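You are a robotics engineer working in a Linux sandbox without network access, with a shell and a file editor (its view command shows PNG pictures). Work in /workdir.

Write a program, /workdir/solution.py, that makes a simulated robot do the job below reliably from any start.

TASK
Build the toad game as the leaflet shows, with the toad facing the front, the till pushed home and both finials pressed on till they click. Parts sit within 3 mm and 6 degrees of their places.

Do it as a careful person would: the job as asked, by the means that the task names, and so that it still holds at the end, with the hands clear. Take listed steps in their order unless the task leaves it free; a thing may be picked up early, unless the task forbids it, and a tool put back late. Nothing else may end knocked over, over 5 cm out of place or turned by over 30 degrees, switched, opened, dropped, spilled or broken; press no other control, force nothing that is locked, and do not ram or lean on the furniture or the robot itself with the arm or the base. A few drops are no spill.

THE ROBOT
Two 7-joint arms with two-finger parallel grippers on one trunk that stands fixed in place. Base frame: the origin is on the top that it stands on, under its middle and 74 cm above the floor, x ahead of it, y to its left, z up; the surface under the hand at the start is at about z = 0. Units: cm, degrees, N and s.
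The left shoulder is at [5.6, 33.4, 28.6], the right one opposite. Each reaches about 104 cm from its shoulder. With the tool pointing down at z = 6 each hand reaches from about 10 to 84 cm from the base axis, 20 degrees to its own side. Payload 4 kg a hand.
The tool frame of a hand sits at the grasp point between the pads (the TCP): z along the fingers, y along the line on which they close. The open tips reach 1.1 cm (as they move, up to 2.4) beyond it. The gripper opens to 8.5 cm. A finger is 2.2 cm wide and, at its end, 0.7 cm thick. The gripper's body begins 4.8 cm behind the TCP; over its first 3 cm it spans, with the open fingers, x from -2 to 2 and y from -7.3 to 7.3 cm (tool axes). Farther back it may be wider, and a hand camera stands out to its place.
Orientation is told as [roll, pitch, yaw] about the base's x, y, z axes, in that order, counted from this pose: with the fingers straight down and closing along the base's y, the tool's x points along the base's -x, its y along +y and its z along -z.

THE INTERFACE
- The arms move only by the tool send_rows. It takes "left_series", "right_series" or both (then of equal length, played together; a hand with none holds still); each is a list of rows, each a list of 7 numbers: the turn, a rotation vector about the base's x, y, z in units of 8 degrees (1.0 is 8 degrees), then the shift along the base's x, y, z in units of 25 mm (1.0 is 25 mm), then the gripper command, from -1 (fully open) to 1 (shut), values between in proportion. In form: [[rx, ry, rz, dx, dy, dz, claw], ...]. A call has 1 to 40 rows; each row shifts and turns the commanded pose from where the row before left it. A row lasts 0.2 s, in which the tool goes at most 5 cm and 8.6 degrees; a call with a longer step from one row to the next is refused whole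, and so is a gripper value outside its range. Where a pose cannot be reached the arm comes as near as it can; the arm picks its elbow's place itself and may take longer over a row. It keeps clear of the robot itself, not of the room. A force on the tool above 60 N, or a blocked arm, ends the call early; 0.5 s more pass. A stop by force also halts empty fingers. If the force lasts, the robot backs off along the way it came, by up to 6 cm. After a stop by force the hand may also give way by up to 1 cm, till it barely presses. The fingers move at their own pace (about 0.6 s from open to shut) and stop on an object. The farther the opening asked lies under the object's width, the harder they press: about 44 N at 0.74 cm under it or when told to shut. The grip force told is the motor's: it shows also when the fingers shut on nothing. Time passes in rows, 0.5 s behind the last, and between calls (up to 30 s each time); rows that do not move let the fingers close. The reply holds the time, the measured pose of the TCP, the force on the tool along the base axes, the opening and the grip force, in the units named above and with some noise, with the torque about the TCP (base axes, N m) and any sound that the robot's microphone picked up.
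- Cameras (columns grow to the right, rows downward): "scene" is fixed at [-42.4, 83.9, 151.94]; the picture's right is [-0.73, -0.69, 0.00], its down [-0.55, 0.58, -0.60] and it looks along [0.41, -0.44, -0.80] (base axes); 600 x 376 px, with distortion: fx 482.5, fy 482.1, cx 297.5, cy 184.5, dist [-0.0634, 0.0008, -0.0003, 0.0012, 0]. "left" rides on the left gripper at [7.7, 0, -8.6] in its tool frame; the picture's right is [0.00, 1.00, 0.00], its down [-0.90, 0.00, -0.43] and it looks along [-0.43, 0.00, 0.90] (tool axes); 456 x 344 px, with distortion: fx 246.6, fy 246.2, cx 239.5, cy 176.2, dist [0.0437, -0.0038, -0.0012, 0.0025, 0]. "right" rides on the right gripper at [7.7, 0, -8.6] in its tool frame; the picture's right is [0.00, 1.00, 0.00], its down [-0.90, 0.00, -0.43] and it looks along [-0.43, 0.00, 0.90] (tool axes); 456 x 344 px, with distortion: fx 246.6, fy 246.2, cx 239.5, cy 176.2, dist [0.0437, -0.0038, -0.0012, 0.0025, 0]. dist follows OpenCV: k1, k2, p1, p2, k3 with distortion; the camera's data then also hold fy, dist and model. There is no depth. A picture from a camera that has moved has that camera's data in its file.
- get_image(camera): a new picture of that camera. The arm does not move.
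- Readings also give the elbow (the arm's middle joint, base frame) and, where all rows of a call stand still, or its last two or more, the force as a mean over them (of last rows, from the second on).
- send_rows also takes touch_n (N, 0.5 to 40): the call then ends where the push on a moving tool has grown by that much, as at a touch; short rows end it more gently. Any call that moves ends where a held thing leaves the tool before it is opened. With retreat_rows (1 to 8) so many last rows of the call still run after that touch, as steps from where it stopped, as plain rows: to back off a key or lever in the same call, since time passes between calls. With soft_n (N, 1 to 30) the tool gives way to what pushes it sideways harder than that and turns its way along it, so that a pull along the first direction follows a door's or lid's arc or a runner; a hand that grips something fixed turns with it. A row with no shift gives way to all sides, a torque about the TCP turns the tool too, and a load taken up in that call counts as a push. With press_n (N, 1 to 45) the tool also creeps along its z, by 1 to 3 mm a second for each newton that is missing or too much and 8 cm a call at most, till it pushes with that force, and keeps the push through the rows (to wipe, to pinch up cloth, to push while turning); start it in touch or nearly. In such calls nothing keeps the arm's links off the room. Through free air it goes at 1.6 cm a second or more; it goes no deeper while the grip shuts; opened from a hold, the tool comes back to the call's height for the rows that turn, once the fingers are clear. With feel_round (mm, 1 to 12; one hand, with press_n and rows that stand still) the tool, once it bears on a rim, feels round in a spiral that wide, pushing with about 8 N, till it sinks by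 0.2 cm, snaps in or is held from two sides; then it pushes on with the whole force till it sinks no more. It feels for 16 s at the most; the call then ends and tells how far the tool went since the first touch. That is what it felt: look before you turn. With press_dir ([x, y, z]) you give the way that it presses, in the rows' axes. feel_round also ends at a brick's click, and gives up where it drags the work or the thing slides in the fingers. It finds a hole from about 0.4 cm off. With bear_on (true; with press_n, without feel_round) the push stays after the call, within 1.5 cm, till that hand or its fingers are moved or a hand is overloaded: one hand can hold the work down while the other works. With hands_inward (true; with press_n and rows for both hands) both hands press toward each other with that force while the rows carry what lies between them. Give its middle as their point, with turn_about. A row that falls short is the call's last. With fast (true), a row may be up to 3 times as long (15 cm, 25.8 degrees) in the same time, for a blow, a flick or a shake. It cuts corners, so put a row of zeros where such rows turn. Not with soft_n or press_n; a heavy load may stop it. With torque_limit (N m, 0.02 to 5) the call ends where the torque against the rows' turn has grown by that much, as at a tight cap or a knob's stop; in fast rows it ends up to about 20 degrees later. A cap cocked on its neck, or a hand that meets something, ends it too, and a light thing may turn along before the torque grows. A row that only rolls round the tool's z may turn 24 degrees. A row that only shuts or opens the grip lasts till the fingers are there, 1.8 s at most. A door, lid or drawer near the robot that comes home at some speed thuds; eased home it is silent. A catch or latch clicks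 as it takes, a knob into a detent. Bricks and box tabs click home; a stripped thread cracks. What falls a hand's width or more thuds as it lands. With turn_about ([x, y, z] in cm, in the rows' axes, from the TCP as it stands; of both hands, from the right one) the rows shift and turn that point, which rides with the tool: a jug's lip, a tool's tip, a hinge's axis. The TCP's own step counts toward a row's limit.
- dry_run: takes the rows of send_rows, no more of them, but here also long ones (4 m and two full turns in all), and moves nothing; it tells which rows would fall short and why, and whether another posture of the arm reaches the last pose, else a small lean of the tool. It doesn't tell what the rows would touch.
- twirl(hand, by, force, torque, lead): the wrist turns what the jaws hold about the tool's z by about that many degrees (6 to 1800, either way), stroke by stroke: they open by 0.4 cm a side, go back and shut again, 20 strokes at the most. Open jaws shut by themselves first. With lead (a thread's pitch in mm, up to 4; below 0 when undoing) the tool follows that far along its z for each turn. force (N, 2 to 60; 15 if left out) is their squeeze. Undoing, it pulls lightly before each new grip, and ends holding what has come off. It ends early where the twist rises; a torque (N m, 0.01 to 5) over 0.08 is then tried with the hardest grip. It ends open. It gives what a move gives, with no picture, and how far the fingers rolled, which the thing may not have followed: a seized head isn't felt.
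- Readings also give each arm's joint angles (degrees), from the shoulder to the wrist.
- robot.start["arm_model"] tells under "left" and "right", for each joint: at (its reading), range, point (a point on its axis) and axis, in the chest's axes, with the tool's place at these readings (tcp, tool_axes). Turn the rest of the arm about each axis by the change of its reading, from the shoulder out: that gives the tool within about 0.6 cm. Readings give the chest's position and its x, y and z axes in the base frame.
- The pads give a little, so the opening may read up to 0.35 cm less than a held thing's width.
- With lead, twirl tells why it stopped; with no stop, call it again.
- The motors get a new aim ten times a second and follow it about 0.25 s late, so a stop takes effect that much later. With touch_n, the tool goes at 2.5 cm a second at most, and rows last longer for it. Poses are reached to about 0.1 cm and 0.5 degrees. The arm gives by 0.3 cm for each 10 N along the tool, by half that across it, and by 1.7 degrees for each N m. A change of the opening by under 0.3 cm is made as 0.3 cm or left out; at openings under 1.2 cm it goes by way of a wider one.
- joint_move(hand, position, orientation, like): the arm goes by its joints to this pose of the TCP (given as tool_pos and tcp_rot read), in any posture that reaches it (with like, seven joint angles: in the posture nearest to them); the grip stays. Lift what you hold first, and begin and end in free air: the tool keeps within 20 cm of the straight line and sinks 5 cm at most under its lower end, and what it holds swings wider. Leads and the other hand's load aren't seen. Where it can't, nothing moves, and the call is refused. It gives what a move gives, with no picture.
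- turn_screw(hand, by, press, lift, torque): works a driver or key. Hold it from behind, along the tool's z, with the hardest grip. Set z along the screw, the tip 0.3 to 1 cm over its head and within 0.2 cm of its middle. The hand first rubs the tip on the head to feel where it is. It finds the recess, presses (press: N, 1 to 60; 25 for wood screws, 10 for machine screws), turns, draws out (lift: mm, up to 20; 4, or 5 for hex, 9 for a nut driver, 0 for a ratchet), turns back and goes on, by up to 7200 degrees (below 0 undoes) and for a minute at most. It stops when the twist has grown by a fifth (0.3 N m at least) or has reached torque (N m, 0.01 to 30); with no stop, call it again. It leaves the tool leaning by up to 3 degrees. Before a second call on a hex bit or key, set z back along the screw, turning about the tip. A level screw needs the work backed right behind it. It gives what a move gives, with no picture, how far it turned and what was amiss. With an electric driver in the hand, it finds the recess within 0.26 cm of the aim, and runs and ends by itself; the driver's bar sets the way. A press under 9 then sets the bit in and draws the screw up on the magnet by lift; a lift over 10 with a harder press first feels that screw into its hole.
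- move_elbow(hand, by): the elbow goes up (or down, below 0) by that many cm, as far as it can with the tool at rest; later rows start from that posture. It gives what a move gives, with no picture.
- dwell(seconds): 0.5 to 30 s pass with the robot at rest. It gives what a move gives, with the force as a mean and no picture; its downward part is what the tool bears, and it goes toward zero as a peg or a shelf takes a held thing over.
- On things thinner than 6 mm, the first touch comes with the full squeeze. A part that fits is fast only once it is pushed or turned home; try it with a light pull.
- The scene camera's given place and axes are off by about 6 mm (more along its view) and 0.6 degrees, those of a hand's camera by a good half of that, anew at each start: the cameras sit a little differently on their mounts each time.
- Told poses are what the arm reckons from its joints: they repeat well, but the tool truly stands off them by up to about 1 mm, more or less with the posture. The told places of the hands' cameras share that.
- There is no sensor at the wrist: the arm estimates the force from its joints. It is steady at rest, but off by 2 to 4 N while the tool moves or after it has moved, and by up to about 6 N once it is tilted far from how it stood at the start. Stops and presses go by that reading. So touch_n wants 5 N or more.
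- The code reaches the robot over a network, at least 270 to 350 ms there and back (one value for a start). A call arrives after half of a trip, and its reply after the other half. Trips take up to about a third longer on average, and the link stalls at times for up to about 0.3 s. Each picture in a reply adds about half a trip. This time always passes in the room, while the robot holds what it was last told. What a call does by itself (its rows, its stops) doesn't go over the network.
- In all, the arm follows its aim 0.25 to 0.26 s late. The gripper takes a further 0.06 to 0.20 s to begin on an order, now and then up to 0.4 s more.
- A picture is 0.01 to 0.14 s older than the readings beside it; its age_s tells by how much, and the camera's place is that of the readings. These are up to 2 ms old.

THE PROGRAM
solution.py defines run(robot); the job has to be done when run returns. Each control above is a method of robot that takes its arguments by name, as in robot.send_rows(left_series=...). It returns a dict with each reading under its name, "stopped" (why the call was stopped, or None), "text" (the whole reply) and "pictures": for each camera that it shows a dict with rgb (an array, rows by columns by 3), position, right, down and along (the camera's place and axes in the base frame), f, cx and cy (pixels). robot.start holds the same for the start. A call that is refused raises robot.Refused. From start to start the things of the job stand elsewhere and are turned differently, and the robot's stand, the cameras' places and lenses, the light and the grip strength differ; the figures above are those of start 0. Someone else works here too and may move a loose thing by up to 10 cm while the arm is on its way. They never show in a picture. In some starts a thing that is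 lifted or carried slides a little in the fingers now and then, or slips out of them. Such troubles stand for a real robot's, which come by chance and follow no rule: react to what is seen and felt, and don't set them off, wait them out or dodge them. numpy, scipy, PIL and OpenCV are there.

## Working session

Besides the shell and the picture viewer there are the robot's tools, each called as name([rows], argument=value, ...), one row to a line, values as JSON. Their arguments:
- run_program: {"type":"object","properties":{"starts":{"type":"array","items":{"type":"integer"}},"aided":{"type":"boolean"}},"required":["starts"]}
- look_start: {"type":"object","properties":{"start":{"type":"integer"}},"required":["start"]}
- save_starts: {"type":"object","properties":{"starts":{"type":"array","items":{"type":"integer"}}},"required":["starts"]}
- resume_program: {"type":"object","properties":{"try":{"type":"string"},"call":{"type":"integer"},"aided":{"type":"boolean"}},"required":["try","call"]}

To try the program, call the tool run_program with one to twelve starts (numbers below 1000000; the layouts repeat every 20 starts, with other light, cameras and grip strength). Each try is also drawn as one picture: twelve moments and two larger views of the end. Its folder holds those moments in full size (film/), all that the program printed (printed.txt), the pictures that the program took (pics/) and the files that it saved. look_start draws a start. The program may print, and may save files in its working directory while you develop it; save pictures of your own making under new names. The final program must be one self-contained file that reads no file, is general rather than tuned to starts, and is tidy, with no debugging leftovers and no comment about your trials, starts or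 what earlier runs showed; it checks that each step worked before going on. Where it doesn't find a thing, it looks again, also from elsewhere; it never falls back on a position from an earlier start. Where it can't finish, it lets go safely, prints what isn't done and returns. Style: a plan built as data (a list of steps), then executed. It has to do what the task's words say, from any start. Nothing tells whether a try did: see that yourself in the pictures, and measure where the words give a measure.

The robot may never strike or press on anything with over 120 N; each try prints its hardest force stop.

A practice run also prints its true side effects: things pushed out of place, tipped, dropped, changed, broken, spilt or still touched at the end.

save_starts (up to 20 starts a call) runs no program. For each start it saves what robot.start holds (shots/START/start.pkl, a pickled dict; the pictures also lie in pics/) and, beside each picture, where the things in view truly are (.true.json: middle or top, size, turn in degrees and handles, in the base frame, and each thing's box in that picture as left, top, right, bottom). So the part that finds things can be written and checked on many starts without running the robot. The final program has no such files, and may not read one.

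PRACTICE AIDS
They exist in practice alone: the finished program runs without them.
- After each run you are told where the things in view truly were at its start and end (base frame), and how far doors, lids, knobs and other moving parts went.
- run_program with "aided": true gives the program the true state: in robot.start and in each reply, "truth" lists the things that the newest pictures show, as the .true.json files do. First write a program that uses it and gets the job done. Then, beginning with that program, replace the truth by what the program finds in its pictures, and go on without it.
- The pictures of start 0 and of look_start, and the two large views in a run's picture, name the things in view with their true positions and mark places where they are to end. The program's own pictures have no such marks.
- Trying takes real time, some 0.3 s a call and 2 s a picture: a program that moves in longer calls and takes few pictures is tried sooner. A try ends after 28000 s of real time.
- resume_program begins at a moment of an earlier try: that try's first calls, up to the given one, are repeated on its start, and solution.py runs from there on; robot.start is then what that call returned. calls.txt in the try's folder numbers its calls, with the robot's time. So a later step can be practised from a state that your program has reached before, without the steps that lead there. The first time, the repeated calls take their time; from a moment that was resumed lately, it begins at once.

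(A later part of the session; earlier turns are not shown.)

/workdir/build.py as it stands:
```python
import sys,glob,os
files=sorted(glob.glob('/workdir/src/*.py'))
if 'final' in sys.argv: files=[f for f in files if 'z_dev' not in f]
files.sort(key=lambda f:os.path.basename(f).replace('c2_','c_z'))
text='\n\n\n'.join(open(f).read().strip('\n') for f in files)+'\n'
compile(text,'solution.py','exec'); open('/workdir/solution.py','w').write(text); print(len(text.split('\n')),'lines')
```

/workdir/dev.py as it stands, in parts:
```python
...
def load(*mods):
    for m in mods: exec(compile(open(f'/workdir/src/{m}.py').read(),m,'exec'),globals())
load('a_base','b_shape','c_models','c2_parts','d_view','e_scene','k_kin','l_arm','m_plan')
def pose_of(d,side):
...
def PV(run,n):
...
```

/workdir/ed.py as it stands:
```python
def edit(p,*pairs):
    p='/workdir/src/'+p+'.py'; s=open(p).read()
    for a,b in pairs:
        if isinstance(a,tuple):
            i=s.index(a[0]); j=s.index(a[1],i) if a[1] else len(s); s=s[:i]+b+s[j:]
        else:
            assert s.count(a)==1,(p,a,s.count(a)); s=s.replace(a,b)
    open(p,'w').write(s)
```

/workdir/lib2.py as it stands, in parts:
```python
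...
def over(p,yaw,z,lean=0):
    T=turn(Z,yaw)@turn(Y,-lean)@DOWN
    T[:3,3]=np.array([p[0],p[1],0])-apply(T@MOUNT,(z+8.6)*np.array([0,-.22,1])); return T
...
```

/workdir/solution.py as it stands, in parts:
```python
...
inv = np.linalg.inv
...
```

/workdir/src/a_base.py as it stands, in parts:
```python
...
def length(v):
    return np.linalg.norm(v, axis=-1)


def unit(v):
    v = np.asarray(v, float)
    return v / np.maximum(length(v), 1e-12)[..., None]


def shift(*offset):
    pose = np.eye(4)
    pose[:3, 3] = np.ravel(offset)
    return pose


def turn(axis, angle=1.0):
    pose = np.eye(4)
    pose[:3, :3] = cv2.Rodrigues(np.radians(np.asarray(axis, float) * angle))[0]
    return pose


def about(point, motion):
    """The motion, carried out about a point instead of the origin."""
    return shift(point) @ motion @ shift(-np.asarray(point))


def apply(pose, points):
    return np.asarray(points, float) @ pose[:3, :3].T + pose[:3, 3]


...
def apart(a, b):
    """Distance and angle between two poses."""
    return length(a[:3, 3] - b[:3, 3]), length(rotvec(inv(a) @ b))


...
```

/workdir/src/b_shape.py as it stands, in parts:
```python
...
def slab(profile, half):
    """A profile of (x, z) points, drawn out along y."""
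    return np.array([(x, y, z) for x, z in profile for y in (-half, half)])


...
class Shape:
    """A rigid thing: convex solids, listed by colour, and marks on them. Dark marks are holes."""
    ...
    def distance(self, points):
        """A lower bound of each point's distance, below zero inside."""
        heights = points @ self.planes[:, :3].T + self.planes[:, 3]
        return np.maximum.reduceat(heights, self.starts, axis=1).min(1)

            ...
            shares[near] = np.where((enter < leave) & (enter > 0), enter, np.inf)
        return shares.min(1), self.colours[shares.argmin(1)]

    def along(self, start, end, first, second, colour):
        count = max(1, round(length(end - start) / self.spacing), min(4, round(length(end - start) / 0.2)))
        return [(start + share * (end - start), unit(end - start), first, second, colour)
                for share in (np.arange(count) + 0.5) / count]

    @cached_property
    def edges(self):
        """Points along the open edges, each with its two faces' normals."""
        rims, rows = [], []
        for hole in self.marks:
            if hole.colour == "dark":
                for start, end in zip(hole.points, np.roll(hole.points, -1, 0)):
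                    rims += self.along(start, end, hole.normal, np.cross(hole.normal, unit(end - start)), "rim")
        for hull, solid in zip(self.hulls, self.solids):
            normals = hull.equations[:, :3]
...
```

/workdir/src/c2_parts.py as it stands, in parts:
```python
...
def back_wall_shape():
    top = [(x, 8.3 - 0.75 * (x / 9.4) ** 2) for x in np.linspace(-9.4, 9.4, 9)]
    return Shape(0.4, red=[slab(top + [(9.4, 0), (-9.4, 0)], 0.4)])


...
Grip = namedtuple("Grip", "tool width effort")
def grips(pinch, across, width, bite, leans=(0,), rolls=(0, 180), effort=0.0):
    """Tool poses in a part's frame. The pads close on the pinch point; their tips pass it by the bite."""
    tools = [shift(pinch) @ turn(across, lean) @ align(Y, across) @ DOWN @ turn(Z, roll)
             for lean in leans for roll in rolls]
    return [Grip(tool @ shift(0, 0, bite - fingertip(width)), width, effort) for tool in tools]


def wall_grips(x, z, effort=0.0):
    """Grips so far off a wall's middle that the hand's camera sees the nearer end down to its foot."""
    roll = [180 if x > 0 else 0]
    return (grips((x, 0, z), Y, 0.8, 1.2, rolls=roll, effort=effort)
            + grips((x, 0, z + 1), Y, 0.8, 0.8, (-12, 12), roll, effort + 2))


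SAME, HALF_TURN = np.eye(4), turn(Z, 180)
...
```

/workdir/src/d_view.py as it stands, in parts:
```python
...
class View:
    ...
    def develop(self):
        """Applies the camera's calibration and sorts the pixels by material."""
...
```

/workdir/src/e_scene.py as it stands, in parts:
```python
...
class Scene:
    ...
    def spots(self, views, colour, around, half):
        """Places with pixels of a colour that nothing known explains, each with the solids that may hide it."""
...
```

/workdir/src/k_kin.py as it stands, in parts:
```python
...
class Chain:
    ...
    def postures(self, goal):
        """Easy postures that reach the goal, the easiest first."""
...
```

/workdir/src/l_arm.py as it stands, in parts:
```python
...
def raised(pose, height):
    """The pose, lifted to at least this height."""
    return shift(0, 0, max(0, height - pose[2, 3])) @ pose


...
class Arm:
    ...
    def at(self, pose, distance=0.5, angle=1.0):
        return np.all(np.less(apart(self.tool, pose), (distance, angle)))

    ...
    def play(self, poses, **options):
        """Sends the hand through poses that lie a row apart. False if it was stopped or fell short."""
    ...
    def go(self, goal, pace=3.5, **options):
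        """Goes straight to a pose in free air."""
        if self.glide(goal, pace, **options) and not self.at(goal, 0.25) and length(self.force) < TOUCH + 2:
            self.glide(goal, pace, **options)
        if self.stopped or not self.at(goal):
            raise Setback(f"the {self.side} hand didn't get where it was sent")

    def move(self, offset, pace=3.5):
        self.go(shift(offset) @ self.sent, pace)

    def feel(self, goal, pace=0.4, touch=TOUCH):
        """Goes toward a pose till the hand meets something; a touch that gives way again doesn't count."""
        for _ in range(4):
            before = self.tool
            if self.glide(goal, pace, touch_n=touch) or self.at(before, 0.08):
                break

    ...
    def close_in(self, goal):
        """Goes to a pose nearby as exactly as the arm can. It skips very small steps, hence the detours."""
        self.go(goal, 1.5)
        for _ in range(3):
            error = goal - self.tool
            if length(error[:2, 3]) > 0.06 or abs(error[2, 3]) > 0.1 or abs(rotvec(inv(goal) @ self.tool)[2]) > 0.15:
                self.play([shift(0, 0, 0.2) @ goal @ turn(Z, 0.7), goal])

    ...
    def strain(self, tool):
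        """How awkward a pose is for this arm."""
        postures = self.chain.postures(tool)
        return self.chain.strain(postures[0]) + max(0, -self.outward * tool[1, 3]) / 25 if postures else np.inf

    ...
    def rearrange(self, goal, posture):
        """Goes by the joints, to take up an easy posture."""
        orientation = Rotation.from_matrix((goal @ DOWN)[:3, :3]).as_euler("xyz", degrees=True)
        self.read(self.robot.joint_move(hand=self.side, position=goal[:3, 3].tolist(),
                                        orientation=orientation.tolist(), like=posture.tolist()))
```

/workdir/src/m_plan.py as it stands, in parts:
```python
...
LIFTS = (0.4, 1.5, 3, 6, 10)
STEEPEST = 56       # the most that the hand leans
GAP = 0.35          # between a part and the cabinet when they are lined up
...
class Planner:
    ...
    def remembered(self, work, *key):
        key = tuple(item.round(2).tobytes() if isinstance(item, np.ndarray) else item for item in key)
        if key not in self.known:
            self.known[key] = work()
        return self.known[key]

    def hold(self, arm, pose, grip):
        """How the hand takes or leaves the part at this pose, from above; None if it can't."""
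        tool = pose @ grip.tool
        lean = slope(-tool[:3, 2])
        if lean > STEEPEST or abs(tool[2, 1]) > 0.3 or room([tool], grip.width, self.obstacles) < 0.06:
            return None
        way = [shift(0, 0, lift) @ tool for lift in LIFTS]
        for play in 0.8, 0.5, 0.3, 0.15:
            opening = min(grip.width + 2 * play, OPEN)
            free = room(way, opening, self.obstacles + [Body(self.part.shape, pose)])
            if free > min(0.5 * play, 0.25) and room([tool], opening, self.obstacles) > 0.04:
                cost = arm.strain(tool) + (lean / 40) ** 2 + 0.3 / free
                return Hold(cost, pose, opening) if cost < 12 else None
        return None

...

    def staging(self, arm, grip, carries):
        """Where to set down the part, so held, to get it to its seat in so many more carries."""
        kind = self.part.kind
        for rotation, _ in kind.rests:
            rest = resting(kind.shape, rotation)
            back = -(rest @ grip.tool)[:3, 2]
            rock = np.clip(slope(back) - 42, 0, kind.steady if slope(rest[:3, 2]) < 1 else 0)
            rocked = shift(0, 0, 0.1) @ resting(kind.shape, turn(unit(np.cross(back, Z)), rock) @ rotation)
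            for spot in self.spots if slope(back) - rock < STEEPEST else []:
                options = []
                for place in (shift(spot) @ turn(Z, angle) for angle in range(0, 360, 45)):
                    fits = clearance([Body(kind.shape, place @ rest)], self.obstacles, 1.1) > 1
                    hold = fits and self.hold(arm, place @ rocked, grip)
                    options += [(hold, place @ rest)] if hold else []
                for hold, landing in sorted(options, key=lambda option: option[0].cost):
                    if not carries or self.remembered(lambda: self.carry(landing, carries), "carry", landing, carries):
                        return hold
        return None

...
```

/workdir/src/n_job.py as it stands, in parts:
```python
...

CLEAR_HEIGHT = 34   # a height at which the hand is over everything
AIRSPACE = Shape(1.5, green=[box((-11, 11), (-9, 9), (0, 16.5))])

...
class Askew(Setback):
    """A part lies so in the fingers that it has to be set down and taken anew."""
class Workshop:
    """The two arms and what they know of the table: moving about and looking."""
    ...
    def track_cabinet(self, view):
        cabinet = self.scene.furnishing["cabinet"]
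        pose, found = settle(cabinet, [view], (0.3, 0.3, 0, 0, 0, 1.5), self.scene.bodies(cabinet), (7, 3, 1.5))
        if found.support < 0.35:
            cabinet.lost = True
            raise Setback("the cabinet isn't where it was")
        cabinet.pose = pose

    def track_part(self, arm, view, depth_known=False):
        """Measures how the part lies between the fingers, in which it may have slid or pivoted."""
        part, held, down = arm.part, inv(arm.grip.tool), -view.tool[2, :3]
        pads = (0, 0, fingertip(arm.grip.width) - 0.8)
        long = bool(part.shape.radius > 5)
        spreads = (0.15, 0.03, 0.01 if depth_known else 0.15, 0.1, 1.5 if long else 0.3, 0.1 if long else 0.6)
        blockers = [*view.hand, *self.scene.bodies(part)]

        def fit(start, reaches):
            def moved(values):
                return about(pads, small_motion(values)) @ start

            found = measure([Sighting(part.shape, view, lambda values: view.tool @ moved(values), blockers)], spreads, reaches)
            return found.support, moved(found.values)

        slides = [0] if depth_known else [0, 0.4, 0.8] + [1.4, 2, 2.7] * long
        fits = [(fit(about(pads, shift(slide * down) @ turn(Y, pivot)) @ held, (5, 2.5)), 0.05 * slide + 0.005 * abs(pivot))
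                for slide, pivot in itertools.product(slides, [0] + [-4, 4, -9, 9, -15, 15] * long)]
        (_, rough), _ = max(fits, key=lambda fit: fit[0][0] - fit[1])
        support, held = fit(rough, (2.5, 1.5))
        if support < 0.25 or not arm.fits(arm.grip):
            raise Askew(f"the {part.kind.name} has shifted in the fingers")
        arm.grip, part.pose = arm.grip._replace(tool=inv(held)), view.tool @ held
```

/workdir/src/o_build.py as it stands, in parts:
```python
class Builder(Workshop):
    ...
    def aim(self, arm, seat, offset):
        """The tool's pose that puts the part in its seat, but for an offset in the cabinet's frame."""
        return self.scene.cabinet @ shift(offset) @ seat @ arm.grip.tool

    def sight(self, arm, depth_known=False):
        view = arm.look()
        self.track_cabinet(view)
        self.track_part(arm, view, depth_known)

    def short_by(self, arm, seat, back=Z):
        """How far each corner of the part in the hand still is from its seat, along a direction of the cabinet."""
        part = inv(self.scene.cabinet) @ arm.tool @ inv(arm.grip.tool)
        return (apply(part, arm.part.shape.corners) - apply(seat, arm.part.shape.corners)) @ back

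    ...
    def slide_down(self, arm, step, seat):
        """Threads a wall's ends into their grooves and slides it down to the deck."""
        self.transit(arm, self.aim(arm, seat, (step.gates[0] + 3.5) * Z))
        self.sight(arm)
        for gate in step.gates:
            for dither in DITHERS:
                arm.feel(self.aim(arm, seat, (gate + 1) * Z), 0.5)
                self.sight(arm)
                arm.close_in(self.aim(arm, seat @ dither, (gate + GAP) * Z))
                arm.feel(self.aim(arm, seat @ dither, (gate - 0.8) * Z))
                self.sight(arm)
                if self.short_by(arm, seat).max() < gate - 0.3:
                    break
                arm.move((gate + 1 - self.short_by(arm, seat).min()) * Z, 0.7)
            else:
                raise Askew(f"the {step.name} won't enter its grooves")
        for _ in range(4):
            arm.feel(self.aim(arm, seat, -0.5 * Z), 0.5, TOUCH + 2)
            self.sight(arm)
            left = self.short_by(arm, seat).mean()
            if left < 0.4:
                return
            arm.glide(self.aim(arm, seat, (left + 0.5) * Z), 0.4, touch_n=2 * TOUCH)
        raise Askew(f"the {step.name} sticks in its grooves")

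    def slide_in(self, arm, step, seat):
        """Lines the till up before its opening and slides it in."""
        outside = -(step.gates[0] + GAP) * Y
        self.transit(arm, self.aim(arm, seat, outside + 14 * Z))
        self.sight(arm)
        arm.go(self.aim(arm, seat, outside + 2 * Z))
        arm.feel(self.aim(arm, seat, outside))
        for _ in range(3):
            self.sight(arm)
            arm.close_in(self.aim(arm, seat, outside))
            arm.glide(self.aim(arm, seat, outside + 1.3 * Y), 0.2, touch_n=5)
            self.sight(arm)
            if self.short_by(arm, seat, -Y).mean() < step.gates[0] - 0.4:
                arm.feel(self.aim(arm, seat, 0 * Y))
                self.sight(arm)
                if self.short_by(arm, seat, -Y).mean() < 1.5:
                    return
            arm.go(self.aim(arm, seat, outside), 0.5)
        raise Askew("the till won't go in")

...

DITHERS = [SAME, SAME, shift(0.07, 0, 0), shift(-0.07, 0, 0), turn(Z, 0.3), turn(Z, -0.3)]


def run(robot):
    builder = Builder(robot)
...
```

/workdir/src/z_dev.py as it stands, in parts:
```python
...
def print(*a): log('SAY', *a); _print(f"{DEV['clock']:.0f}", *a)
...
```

View /workdir/tmp/a.png

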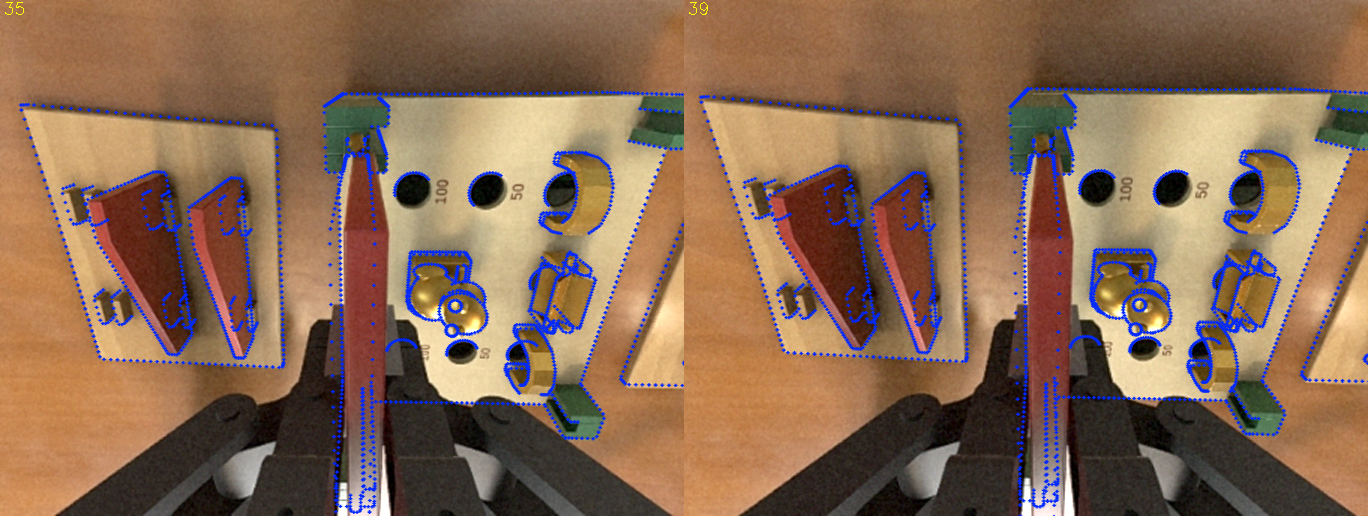

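```bash
cd /workdir && cat > t21.py <<'EOF'
from dev import *
import dev
load('n_job')
CAL=pickle.load(open('tmp/cal.pkl','rb')); N=shift(7.68,0,-8.605)@turn(Y,-25.5)@turn(Z,90)
run='011_start1'; W=dev.Workshop.__new__(dev.Workshop)
class A:
    def fits(s,g): return True
_m=dev.measure
def m(*a,**k): dev.F=_m(*a,**k); return dev.F
dev.measure=m
vs=[]
for n in (35,37,39,43,45,48,50):
    v=PV(run,n); v.camera.error=inv(N)@v.camera.mount@CAL[run,'left']; v.camera.mount=N; v.develop(); W.scene=v.scene; W.track_cabinet(v); vs.append(v)
for corner,form in [(7.55,'p'),(7.6,'p'),(7.6,'s'),(7.66,'p'),(7.7,'p'),(7.75,'p'),(7.8,'p')]:
    xs=np.linspace(-9.4,9.4,9)
    top=[(x,corner+(8.3-corner)*(1-(x/9.4)**2 if form=='p' else np.cos(x/9.4*np.pi/2))) for x in xs]
    sh=Shape(0.4, red=[slab(top + [(9.4, 0), (-9.4, 0)], 0.4)]); out=[]
    for v in vs:
        W.scene=v.scene; name,g,wd=v.d['held']; arm=A(); arm.part=[t for t in v.scene.loose if t.kind.name==name][0]; arm.part.shape=sh
        arm.grip=Grip(g,wd,0); W.track_part(arm,v); W.track_part(arm,v)
        ft=apply(inv(v.scene.cabinet)@arm.part.pose,[(9.4,0,0),(-9.4,0,0)]); out.append([dev.F.support,ft[0,0],ft[0,2],ft[1,2]])
    out=np.array(out); print(corner,form,out.mean(0).round(3),out.std(0).round(3))
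EOF
python t21.py
```

```text
7.55 p [ 0.777  9.505 15.116 14.938] [0.026 0.018 0.025 0.052]
7.6 p [ 0.767  9.47  15.011 15.001] [0.035 0.072 0.142 0.176]
7.6 s [ 0.766  9.475 15.017 15.006] [0.034 0.061 0.136 0.157]
7.66 p [ 0.763  9.484 15.018 14.915] [0.03  0.02  0.024 0.041]
7.7 p [ 0.761  9.465 14.941 14.936] [0.018 0.036 0.073 0.07 ]
7.75 p [ 0.755  9.448 14.863 14.959] [0.024 0.042 0.088 0.123]
7.8 p [ 0.759  9.438 14.828 14.941] [0.024 0.049 0.1   0.116]
```

```bash
cd /workdir && grep -n "SAY\|JOINT" runs/011_start0/log.txt | cut -c1-220 | head -30; grep -n -A14 "won't\|shifted" runs/011_start1/log.txt | cut -c1-260 | head -60
```

```text
24:39#15 JOINT_MOVE left [33 50 36] [-60 2 -29 95 1 83 121]
25:48#16 JOINT_MOVE right [30 12 34] [45 33 -29 75 15 76 16]
223:298#153 SAY back wall: the back wall slipped out of the fingers
232:313#160 JOINT_MOVE left [32 42 34] [-62 34 -69 119 36 66 162]
334:399#221 SAY back wall: the back wall won't enter its grooves
337:405#224 SAY back wall: it found no way there; nothing moved
430:477#278 SAY back wall: the back wall won't enter its grooves
433:482#281 SAY back wall: it found no way there; nothing moved
532:562#341 SAY back wall: the back wall won't enter its grooves
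535:568#344 SAY back wall: it found no way there; nothing moved
630:642#400 SAY back wall: the back wall won't enter its grooves
633:648#403 SAY back wall: it found no way there; nothing moved
731:728#462 SAY back wall: the back wall won't enter its grooves
734:735#465 SAY back wall: it found no way there; nothing moved
832:813#524 SAY back wall: the back wall won't enter its grooves
835:819#527 SAY back wall: it found no way there; nothing moved
896:871#562 SAY back wall: the back wall sticks in its grooves
899:878#565 SAY back wall: it found no way there; nothing moved
901:878#565 SAY Not done: ['back wall', 'left side wall', 'right side wall', 'left finial', 'right finial', 'till']
310:357#205 SAY back wall: the back wall won't enter its grooves
311-357#205 SAY back wall: a place is out of the left arm's reach
312-359#206 l transit<slide_down 3 [40.83 18.94 23.99] e [0.07 0.04 0.01] 0.4 F [-0 -2 -2] g 0.81 q [10 18 -12 99 1 69 -26] 
313-359#207 LOOK 46 l sight<slide_down true-est [0.18 0.14 -0.01] tilt 0/0.3 yaw 3.0/3.2
314-359#207    measure cabinet track_cabinet<sight [0.01 -0.00 -0.03] sup 0.88
315-359#207    held back wall moved [0.01 0.01 0.02] [0.0 0.1 -0.0] sup 0.87 true-est [0.05 -0.09 -0.03] tilt 0/0.3 yaw 3.0/3.3 (0.5s)
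316-362#208 l feel<slide_down 6 [40.94 18.93 21.12] e [-0.03 0.04 0.00] 0.3 F [2 -2 -0] g 0.81 
317-362#209 LOOK 47 l sight<slide_down true-est [0.27 0.13 -0.00] tilt 0/0.3 yaw 3.0/3.3
318-362#209    measure cabinet track_cabinet<sight [-0.03 -0.01 0.06] sup 0.83
319-362#209    held back wall moved [-0.00 0.01 -0.01] [-0.1 -0.0 -0.1] sup 0.86 true-est [0.14 -0.11 0.07] tilt 0/0.3 yaw 3.0/3.4 (0.6s)
320-364#210 l close_in<slide_down 1 [40.92 18.97 20.48] e [-0.05 0.00 -0.02] 0.3 F [0 -1 -2] g 0.81 
321-366#211 l feel<slide_down 3 [40.88 18.99 20.19] e [-0.01 -0.02 -0.88] 0.3 F [-1 -1 1] g 0.81 TOUCH
322-367#212 l feel<slide_down 3 [40.89 18.99 20.18] e [-0.02 -0.02 -0.87] 0.2 F [0 -1 0] g 0.81 TOUCH
323-367#213 LOOK 48 l sight<slide_down true-est [0.21 0.18 -0.02] tilt 0/0.2 yaw 3.0/3.3
324-367#213    measure cabinet track_cabinet<sight [0.00 0.02 -0.07] sup 0.82
--
404:426#259 SAY back wall: the back wall won't enter its grooves
405-434#260 l transit<set_down 34 [32.70 -32.95 27.90] e [-0.65 -5.93 0.10] 22.4 F [1 -2 -1] g 0.81 q [68 66 -41 3 43 104 133]  left hand out of reach, approached as far as the arm can: row 32 (row 32: joint 4 at its end (1 is at the shoulder); short by 2.1 cm
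406-435#261 l transit<set_down 2 [32.71 -32.75 28.77] e [-0.01 -0.20 5.23] 0.4 F [1 -2 -2] g 0.81 q [68 64 -41 4 42 104 132]  left hand out of reach, approached as far as the arm can: row 1 (row 1: joint 4 at its end (1 is at the shoulder); short by 2.1 cm and
407-435#262 SAY back wall: it found no way there; nothing moved
408-442#263 l transit<slide_down 28 [40.89 19.08 28.02] e [0.05 -0.10 -0.02] 0.2 F [-0 -1 -0] g 0.81 q [18 17 -2 92 -3 79 -22] 
409-443#264 l transit<slide_down 2 [40.81 18.99 23.56] e [0.13 -0.01 0.01] 0.3 F [0 -1 -1] g 0.81 q [18 19 -2 98 -3 71 -22] 
410-443#265 LOOK 59 l sight<slide_down true-est [0.23 0.08 0.32] tilt 3/0.3 yaw 3.0/3.3
411-443#265    measure cabinet track_cabinet<sight [0.04 -0.01 -0.03] sup 0.89
412-443#265    held back wall moved [-0.01 -0.04 0.34] [0.1 3.1 0.2] sup 0.82 true-est [0.13 -0.12 0.01] tilt 3/2.9 yaw 3.0/3.0 (0.5s)
413-446#266 l feel<slide_down 5 [41.08 18.94 21.17] e [0.03 0.01 0.00] 0.3 F [-0 -0 -1] g 0.81 
414-446#267 LOOK 60 l sight<slide_down true-est [0.24 0.17 0.01] tilt 0/0.1 yaw 3.0/3.0
415-446#267    measure cabinet track_cabinet<sight [0.02 -0.02 0.06] sup 0.88
416-446#267    held back wall moved [-0.01 0.01 -0.03] [-0.0 0.1 -0.0] sup 0.81 true-est [0.12 -0.10 0.05] tilt 0/0.2 yaw 3.0/3.1 (0.5s)
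417-449#268 l close_in<slide_down 1 [41.10 18.93 20.50] e [0.02 0.01 -0.02] 0.4 F [-0 0 -2] g 0.81 
418-450#269 l close_in<slide_down 2 [41.09 18.94 20.54] e [0.03 0.00 -0.06] 0.4 F [0 0 -1] g 0.81 
--
502:511#318 SAY back wall: the back wall won't enter its grooves
503-511#318 SAY back wall: there is no place to set the part down
504-511#318 SAY back wall: the back wall can't be brought on as it is held
505-511#318 SAY back wall: there is no place to set the part down
506-511#318 SAY back wall: the back wall can't be brought on as it is held
507-511#318 SAY back wall: there is no place to set the part down
508-511#318 SAY back wall: the back wall can't be brought on as it is held
509-511#318 SAY back wall: there is no place to set the part down
510-511#318 SAY back wall: the back wall can't be brought on as it is held
511-511#318 SAY back wall: there is no place to set the part down
512-511#318 SAY back wall: the back wall can't be brought on as it is held
513-511#318 SAY back wall: there is no place to set the part down
514-511#318    install ======== back wall False (30.6s)
515-511#318 SAY Not done: ['back wall', 'left side wall', 'right side wall', 'left finial', 'right finial', 'till']
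516-518#319 l transit<park 13 [32.95 49.96 36.01] e [0.05 0.04 -0.01] 0.6 F [0 -1 -1] g 0.81 q [-15 0 18 96 0 83 32] 
```

```bash
cd /workdir && cat t5.py; python - <<'EOF'
import pickle
d=pickle.load(open('shots/0/start.pkl','rb'))
print(d['arm_model']['left'])
EOF
```

```text
from dev import *
for s in eval(sys.argv[1]):
    sc=true_scene(s); r=Fake(s); arms=[Arm(r,'left'),Arm(r,'right')]; arms[0].parked=True; out=[]; t0=time.time()
    for step in PLAN:
        for k in range(4):
            Ps=[Planner(sc,arms,p,step,sc.cabinet) for p in sc.loose if p.kind is step.kind]
            if not Ps[0].can_seat():
                for d in np.arange(1,4.6,.5):
                    P=Planner(sc,arms,Ps[0].part,step,sc.cabinet@shift(0,d,0))
                    if clearance([Body(CABINET,P.cabinet)],P.around,1)>.3 and P.can_seat(): break
                else: out.append('NOROOM'); break
                sc.furnishing['cabinet'].pose=P.cabinet; out.append(f'SHIFT {d}'); continue
            for n in 1,2,3:
                if c:=cheapest(P.carry(P.part.pose,n) for P in Ps): break
            if not c: out.append(f'{step.name}:NONE'); break
            P=[P for P in Ps if P.part is c.part][0]
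            h=P.onward(c.arm,c.grip,n); lean=lambda h:slope(-(h.pose@c.grip.tool)[:3,2])
            if c.cost>3.2 or not h.seated or step.name=='till': out.append(f"{step.name.split()[-1][:3]}:{c.arm.side[0]}{c.cost:.1f}"+(f'/{lean(c.source):.0f}>{lean(h):.0f}' if lean(c.source)+lean(h)>1 else '')+(f' o{c.source.opening-c.grip.width:.1f}' if c.source.opening-c.grip.width<1.5 else '')+(f' p{h.opening-c.grip.width:.1f}' if h.opening-c.grip.width<1.5 else '')+('' if h.seated else f' @{h.pose[:2,3].round()}'))
            for a in arms: a.parked=a is not c.arm
            if h.seated: sc.loose.remove(c.part); sc.fitted[step.name]=Fitted(step.kind,step.seat,sc.furnishing['cabinet']); break
            up=slope(h.pose[:3,2])<30
            c.part.pose=shift(*h.pose[:2,3],0) if up and step.kind.name=='finial' else h.pose
    print(s,f'{time.time()-t0:.0f}s',' | '.join(out),flush=True)
{'at': [-45.48, 26.48, -92.01, 89.08, 26.49, 91.67, 134.08], 'range': [[-175.0, 175.0], [-126.0, 126.0], [-175.0, 175.0], [2.0, 145.0], [-175.0, 175.0], [-117.0, 117.0], [-175.0, 175.0]], 'point': [[6.0, 33.0, -12.83], [5.62, 33.38, 0.0], [11.74, 40.51, 18.83], [17.9, 46.81, 37.95], [31.98, 31.45, 38.86], [39.34, 23.84, 39.18], [39.34, 23.82, 22.43]], 'axis': [[0.0, 0.0, -1.0], [-0.7129, 0.7012, 0.0], [0.3127, 0.3179, 0.8951], [0.6523, 0.6131, -0.4456], [0.6954, -0.718, 0.0301], [0.7183, 0.6957, 0.0003], [0.0008, -0.0005, -1.0]], 'slides': [False, False, False, False, False, False, False], 'tcp': [39.35, 23.81, 8.23], 'tool_axes': [[-1.0, -0.0001, -0.0008], [-0.0001, 1.0, -0.0005], [0.0008, -0.0005, -1.0]]}
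```

```bash
cd /workdir && python - <<'EOF'
from ed import edit
edit('c2_parts',
 ("8.3 - 0.75 * (x / 9.4) ** 2","8.3 - 0.65 * (x / 9.4) ** 2"),
 ("""    return (grips((x, 0, z), Y, 0.8, 1.2, rolls=roll, effort=effort)
            + grips((x, 0, z + 1), Y, 0.8, 0.8, (-12, 12), roll, effort + 2))
""","""    return (grips((x, 0, z), Y, 0.8, 1.2, rolls=roll, effort=effort)
            + grips((x, 0, z + 1.2), Y, 0.8, 1.2, rolls=roll, effort=effort + 1))
"""))
edit('n_job',
 (("        slides = [0] if depth_known","        if support < 0.25"),
'''        def merit(found):
            support, pose = found
            return support - 0.1 * length(apply(pose @ inv(held), pads) - pads) - 0.01 * apart(pose, held)[1]

        slides = [0] if depth_known else [0, 0.4, 0.8] + [1.4, 2, 2.7] * long
        starts = [about(pads, shift(slide * down) @ turn(Y, pivot)) @ held
                  for slide, pivot in itertools.product(slides, [0] + [-4, 4, -9, 9, -15, 15] * long)]
        support, held = fit(max((fit(start, (5, 2.5)) for start in starts), key=merit)[1], (2.5, 1.5))
'''))
edit('m_plan',
 ("                cost = arm.strain(tool) + (lean / 40) ** 2 + 0.3 / free\n",
  "                cost = max(arm.strain(tool), arm.strain(raised(tool, CLEAR_HEIGHT))) + (lean / 40) ** 2 + 0.3 / free\n"),
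 ("STEEPEST = 56 ","CLEAR_HEIGHT = 34   # a height at which the hand is over everything\nSTEEPEST = 56 "),
 (("    @cached_property\n    def spots","    def staging"),
'''    def spots(self, arm):
        """Free places on an arm's side of the table, the roomy and near ones first."""
        places = np.array(list(itertools.product(range(15, 56, 4), arm.outward * np.arange(-12, 61, 4), [0.0])))
        free = np.min([shape.distance(apply(inv(pose), places + 0.4 * Z)) for shape, pose in self.obstacles], 0)
        free -= min(self.part.shape.radius, 6)
        merit = np.minimum(free, 6) - 0.12 * length(places - self.part.middle) - 0.2 * np.abs(places[:, 0] - 39)
        chosen = []
        for index in np.argsort(-merit):
            if free[index] > 0 and all(length(places[index] - place) > 9 for place in chosen):
                chosen.append(places[index])
        return chosen[:4]

'''),
 ("for spot in self.spots if slope","for spot in self.remembered(lambda: self.spots(arm), \"spots\", arm) if slope"))
edit('n_job',("CLEAR_HEIGHT = 34   # a height at which the hand is over everything\n",""))
edit('o_build',
 (("        for gate in step.gates:\n            for dither","        for _ in range(4):\n            arm.feel(self.aim(arm, seat, -0.5"),
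'''        for gate in step.gates:
            if not any(self.thread(arm, seat, gate, width) for width in (0.12, 0.16, 0.2, 0.24)):
                raise Askew(f"the {step.name} won't enter its grooves")
'''),
 ("    def slide_in(self",
'''    def thread(self, arm, seat, gate, width):
        """Brings a wall's foot down on the mouths of its grooves and wriggles it in; backs out if it won't enter."""
        arm.feel(self.aim(arm, seat, (gate + 1) * Z), 0.5)
        self.sight(arm)
        arm.close_in(self.aim(arm, seat, (gate + GAP) * Z))
        arm.feel(self.aim(arm, seat, (gate - 0.35) * Z))
        wriggles = [shift(width * np.sin(a), width * np.cos(a), 0) @ turn(Z, 4 * width * np.sin(1.5 * a))
                    for a in np.linspace(0, 4 * np.pi, 24)]
        arm.play([self.aim(arm, seat @ wriggle, (gate - 0.35) * Z) for wriggle in wriggles + [SAME]])
        arm.feel(self.aim(arm, seat, (gate - 1.1) * Z))
        self.sight(arm)
        short = self.short_by(arm, seat)
        if short.max() > gate - 0.45:
            arm.move((gate + 1 - short.min()) * Z, 0.7)
        return short.max() <= gate - 0.45

    def slide_in(self'''),
 ('''DITHERS = [SAME, SAME, shift(0.07, 0, 0), shift(-0.07, 0, 0), turn(Z, 0.3), turn(Z, -0.3)]


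''',''))
EOF
python build.py && python t5.py "range(20)" | cut -c1-200
```

```text
1844 lines
0 11s til:l3.1
1 42s right finial:NONE | til:r2.5
2 13s fin:r4.2/36>45 @[ 39. -33.] | SHIFT 4.5 | til:r4.4
3 11s fin:r5.4/36>45 @[ 39. -37.] | til:r1.5
4 8s til:r2.3/15>15 @[ 34. -43.] | til:r3.0
5 9s til:r2.3/15>15 @[ 31. -38.] | til:r3.1
6 7s bri:r3.6 o0.6 | SHIFT 3.0 | til:r2.3/15>15 @[ 34. -47.] | til:r2.9
7 9s fin:r4.7/1>1 @[ 38. -39.] | fin:r4.2/36>45 @[ 39. -41.] | til:r2.3/15>15 @[ 34. -43.] | til:r2.5
8 6s til:r2.3/15>15 @[ 34. -43.] | til:r2.1
9 19s fin:r5.4/29>45 @[ 35. -40.] | fin:r4.4/1>1 o1.0 @[ 34. -39.] | fin:r4.4/36>45 @[ 35. -40.] | til:r2.3/15>15 @[ 30. -45.] | til:r2.1
10 8s til:r2.3/15>15 @[ 34. -51.] | til:r2.3
11 8s til:r2.3/15>15 @[ 34. -51.] | til:r1.9
12 16s fin:r6.5/36>45 @[ 35. -49.] | fin:r8.0/28>53 @[39. -9.] | SHIFT 4.0 | til:r2.3/15>15 @[ 30. -51.] | til:r3.4
13 8s til:r2.3/15>15 @[ 34. -43.] | til:r1.8
14 8s til:r2.3/15>15 @[ 31. -30.] | til:r2.9
15 7s right finial:NONE | til:r2.4/15>15 @[ 30. -47.] | til:r2.3
16 8s til:r2.3/15>15 @[ 34. -43.] | til:r2.5
17 6s til:r2.3/15>15 @[ 34. -47.] | til:r1.6
18 82s left finial:NONE | til:r2.2
19 14s fin:r5.6/36>45 @[ 35. -56.] | fin:r5.3/36>45 @[ 39. -53.] | til:r2.3/15>15 @[ 34. -55.] | til:r1.5
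```

```bash
cd /workdir && python - <<'EOF'
from ed import edit
edit('m_plan',
 ("arm.strain(raised(tool, CLEAR_HEIGHT))","arm.strain(raised(tool, OVER_GAME))"),
 ("CLEAR_HEIGHT = 34   # a height at which the hand is over everything\n","OVER_GAME = 24      # a height at which the hand is over the game\nCLEAR_HEIGHT = 34   # and one at which it is over everything with any part\n"))
edit('n_job',
 ("""            arm.rearrange(raised(goal, CLEAR_HEIGHT), posture)
        if not arm.at(goal):
""","""            over = raised(goal, CLEAR_HEIGHT)
            inward = unit(arm.chain.points[1] - over[:3, 3]) * (1, 1, 0)
            arm.rearrange(over if arm.chain.postures(over) else shift(12 * inward) @ over, posture)
            arm.go(raised(goal, height))
        if not arm.at(goal):
"""))
edit('o_build',("arm.go(raised(arm.sent, 24))","arm.go(raised(arm.sent, OVER_GAME))"))
EOF
python build.py && python t5.py "[1,2,18]" | cut -c1-200
```

```text
1848 lines
1 11s til:r2.5
2 11s fin:r4.2/36>45 @[ 39. -32.] | til:r4.0
18 10s fin:r3.5 o0.6 | til:r2.2
```

run_program(starts=[0,1,4], aided=true)

```text
start 0: the program ran to its end; ended at 934 s after 474 calls; force stops 0; side effects: none; picture: runs/012_start0/film.png
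truly, at the start (base frame, cm): toad game cabinet middle [30.1, 14.0, 7.9], turned 175.0 degrees; back wall middle [34.0, 44.5, 5.0], turned 0.0 degrees; side wall middle [34.0, 39.0, 4.6], turned 0.0 degrees; side wall middle [34.0, 33.5, 4.6], turned 0.0 degrees; brass toad middle [35.9, -7.6, 3.5], turned 39.0 degrees; brass mill middle [42.5, -6.0, 1.9], turned -90.0 degrees; brass bridge middle [36.7, -13.2, 2.7], turned 0.0 degrees; brass bridge middle [36.7, -18.4, 2.7], turned 0.0 degrees; score till middle [26.4, -11.4, 2.3], turned 179.0 degrees; brass finial middle [43.0, -14.5, 2.4], turned -90.0 degrees; brass finial middle [43.0, -19.0, 2.4], turned -90.0 degrees; toad game leaflet middle [58.9, -12.5, 13.3], turned -88.0 degrees; brass parts board middle [34.5, -12.0, 1.0], turned -90.0 degrees; wall board rack middle [34.0, 39.0, 1.1], turned -90.0 degrees
truly, at the end (base frame, cm): toad game cabinet middle [30.2, 13.8, 7.9], turned 174.0 degrees; back wall middle [29.3, 6.0, 11.2], turned 174.0 degrees; side wall middle [20.2, 14.7, 10.8], turned -96.0 degrees; side wall middle [40.0, 12.9, 10.8], turned -96.0 degrees; brass toad middle [29.9, 11.3, 9.4], turned 174.0 degrees; brass mill middle [30.6, 18.4, 8.8], turned 174.0 degrees; brass bridge middle [36.6, 17.5, 8.3], turned 175.0 degrees; brass bridge middle [24.6, 18.6, 8.3], turned 176.0 degrees; score till middle [30.8, -17.6, 5.1], turned 167.0 degrees; brass finial middle [39.2, 5.0, 16.6], turned 104.0 degrees; brass finial middle [19.5, 6.9, 16.6], turned -30.0 degrees; wall board rack middle [34.0, 39.0, 1.1], turned -90.0 degrees
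677 till: the till slipped out of the fingers
699 till: the till has shifted in the fingers
754 till: the cabinet isn't where it was
792 till: the cabinet can't be found
817 till: the till slipped out of the fingers
853 till: the cabinet can't be found
890 till: the cabinet can't be found
928 till: the cabinet can't be found
928 Not done: ['till']

start 1: the program ran to its end; ended at 437 s after 230 calls; force stops 0; side effects: none; picture: runs/012_start1/film.png
truly, at the start (base frame, cm): toad game cabinet middle [37.2, 11.1, 7.9], turned 4.0 degrees; back wall middle [34.0, 39.5, 5.0], turned 0.0 degrees; side wall middle [34.0, 34.0, 4.6], turned 0.0 degrees; side wall middle [34.0, 28.5, 4.6], turned 0.0 degrees; brass toad middle [36.6, -10.9, 3.5], turned -86.0 degrees; brass mill middle [43.0, -10.5, 1.9], turned -86.0 degrees; brass bridge middle [37.7, -18.1, 2.7], turned 4.0 degrees; brass bridge middle [38.1, -23.3, 2.7], turned 4.0 degrees; score till middle [29.0, -17.5, 2.3], turned -86.0 degrees; brass finial middle [44.1, -18.9, 2.4], turned -86.0 degrees; brass finial middle [44.4, -23.4, 2.4], turned -86.0 degrees; toad game leaflet middle [60.9, -22.7, 13.3], turned -90.0 degrees; brass parts board middle [35.5, -17.0, 1.0], turned -86.0 degrees; wall board rack middle [34.0, 34.0, 1.1], turned -90.0 degrees
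truly, at the end (base frame, cm): toad game cabinet middle [37.1, 11.2, 7.9], turned 3.0 degrees; back wall middle [36.8, 19.0, 11.2], turned 3.0 degrees; side wall middle [27.3, 10.7, 10.8], turned 93.0 degrees; side wall middle [17.9, 22.0, 0.8], turned 44.0 degrees; brass toad middle [37.0, 13.6, 9.1], turned 3.0 degrees; brass mill middle [37.4, 6.6, 8.8], turned 3.0 degrees; brass bridge middle [31.4, 6.7, 8.3], turned 3.0 degrees; brass bridge middle [43.4, 7.3, 8.3], turned 4.0 degrees; score till middle [29.0, -17.5, 2.3], turned -86.0 degrees; brass finial middle [44.1, -18.9, 2.4], turned -86.0 degrees; brass finial middle [44.4, -23.4, 2.4], turned -86.0 degrees; wall board rack middle [34.0, 33.9, 1.1], turned -90.0 degrees
357 left side wall: the side wall slipped out of the fingers
432 right side wall: the part can't be reached
432 right side wall: the part can't be reached
432 right side wall: the part can't be reached
432 right side wall: the part can't be reached
432 right side wall: the part can't be reached
432 right side wall: the part can't be reached
432 right side wall: the part can't be reached
432 right side wall: the part can't be reached
432 Not done: ['right side wall', 'left finial', 'right finial', 'till']

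start 4: the program ran to its end; ended at 1101 s after 587 calls; force stops 0; side effects: sp till is still touched; picture: runs/012_start4/film.png
truly, at the start (base frame, cm): toad game cabinet middle [29.3, 4.8, 7.9], turned 173.0 degrees; back wall middle [34.0, 34.5, 5.0], turned 0.0 degrees; side wall middle [34.0, 29.0, 4.6], turned 0.0 degrees; side wall middle [34.0, 23.5, 4.6], turned 0.0 degrees; brass toad middle [36.9, -15.6, 3.5], turned -89.0 degrees; brass mill middle [43.3, -15.4, 1.9], turned -89.0 degrees; brass bridge middle [37.7, -22.8, 2.7], turned 1.0 degrees; brass bridge middle [37.8, -28.0, 2.7], turned 1.0 degrees; score till middle [29.0, -21.8, 2.3], turned -89.0 degrees; brass finial middle [44.0, -23.9, 2.4], turned -89.0 degrees; brass finial middle [44.1, -28.4, 2.4], turned -89.0 degrees; brass parts board middle [35.5, -21.6, 1.0], turned -89.0 degrees; toad game leaflet middle [59.6, -22.7, 13.3], turned -91.0 degrees; wall board rack middle [34.0, 29.0, 1.1], turned -90.0 degrees
truly, at the end (base frame, cm): toad game cabinet middle [29.3, 4.5, 7.9], turned 173.0 degrees; back wall middle [28.2, -3.4, 11.2], turned 173.0 degrees; side wall middle [19.5, 5.7, 10.8], turned -97.0 degrees; side wall middle [39.1, 3.1, 10.8], turned -97.0 degrees; brass toad middle [29.0, 2.2, 9.1], turned 173.0 degrees; brass mill middle [29.9, 9.1, 8.8], turned 173.0 degrees; brass bridge middle [35.7, 7.9, 8.3], turned 173.0 degrees; brass bridge middle [23.9, 9.5, 8.3], turned -7.0 degrees; score till middle [29.0, -50.0, 34.2], turned 90.0 degrees; brass finial middle [38.1, -4.6, 16.6], turned 167.0 degrees; brass finial middle [18.5, -2.1, 16.6], turned -47.0 degrees
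532 right side wall: the right side wall won't enter its grooves
788 right finial: the finial has shifted in the fingers
829 right finial: the finial has shifted in the fingers
967 till: the fingers didn't get hold of the till
1016 till: the cabinet isn't where it was
1058 till: the cabinet can't be found
1094 till: the cabinet can't be found
1101 1503, in regain
    self.find_cabinet()
    ~~~~~~~~~~~~~~~~~^^
  File "solution.py", line 1408, in find_cabinet
    views += [self.view(arm, point, 38, yaw) for yaw in (-90, 180)]
              ~~~~~~~~~^^^^^^^^^^^^^^^^^^^^^
  File "solution.py", line 1367, in view
    return arm.look()
           ~~~~~~~~^^
  File "solution.py", line 1809, in dev_look
    v = _look(s); DEV['n'] += 1; v.number = DEV['n']; p = DEV['reply']['pictures'][s.side]; B = DEV['builder']
  File "solution.py", line 1068, in look
    return View(self.robot.get_image(camera=self.side)["pictures"][self.side], self.camera, self.gap, self.tool)
                ~~~~~~~~~~~~~~~~~~~~^^^^^^^^^^^^^^^^^^
  File "solution.py", line 1788, in f
    if DEV['clock'] - DEV['t0'] > MAX_CLOCK or DEV['n'] > MAX_LOOKS: raise Budget()
                                                                     ^^^^^^^^^^^^^^
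<run_path>.Budget
```

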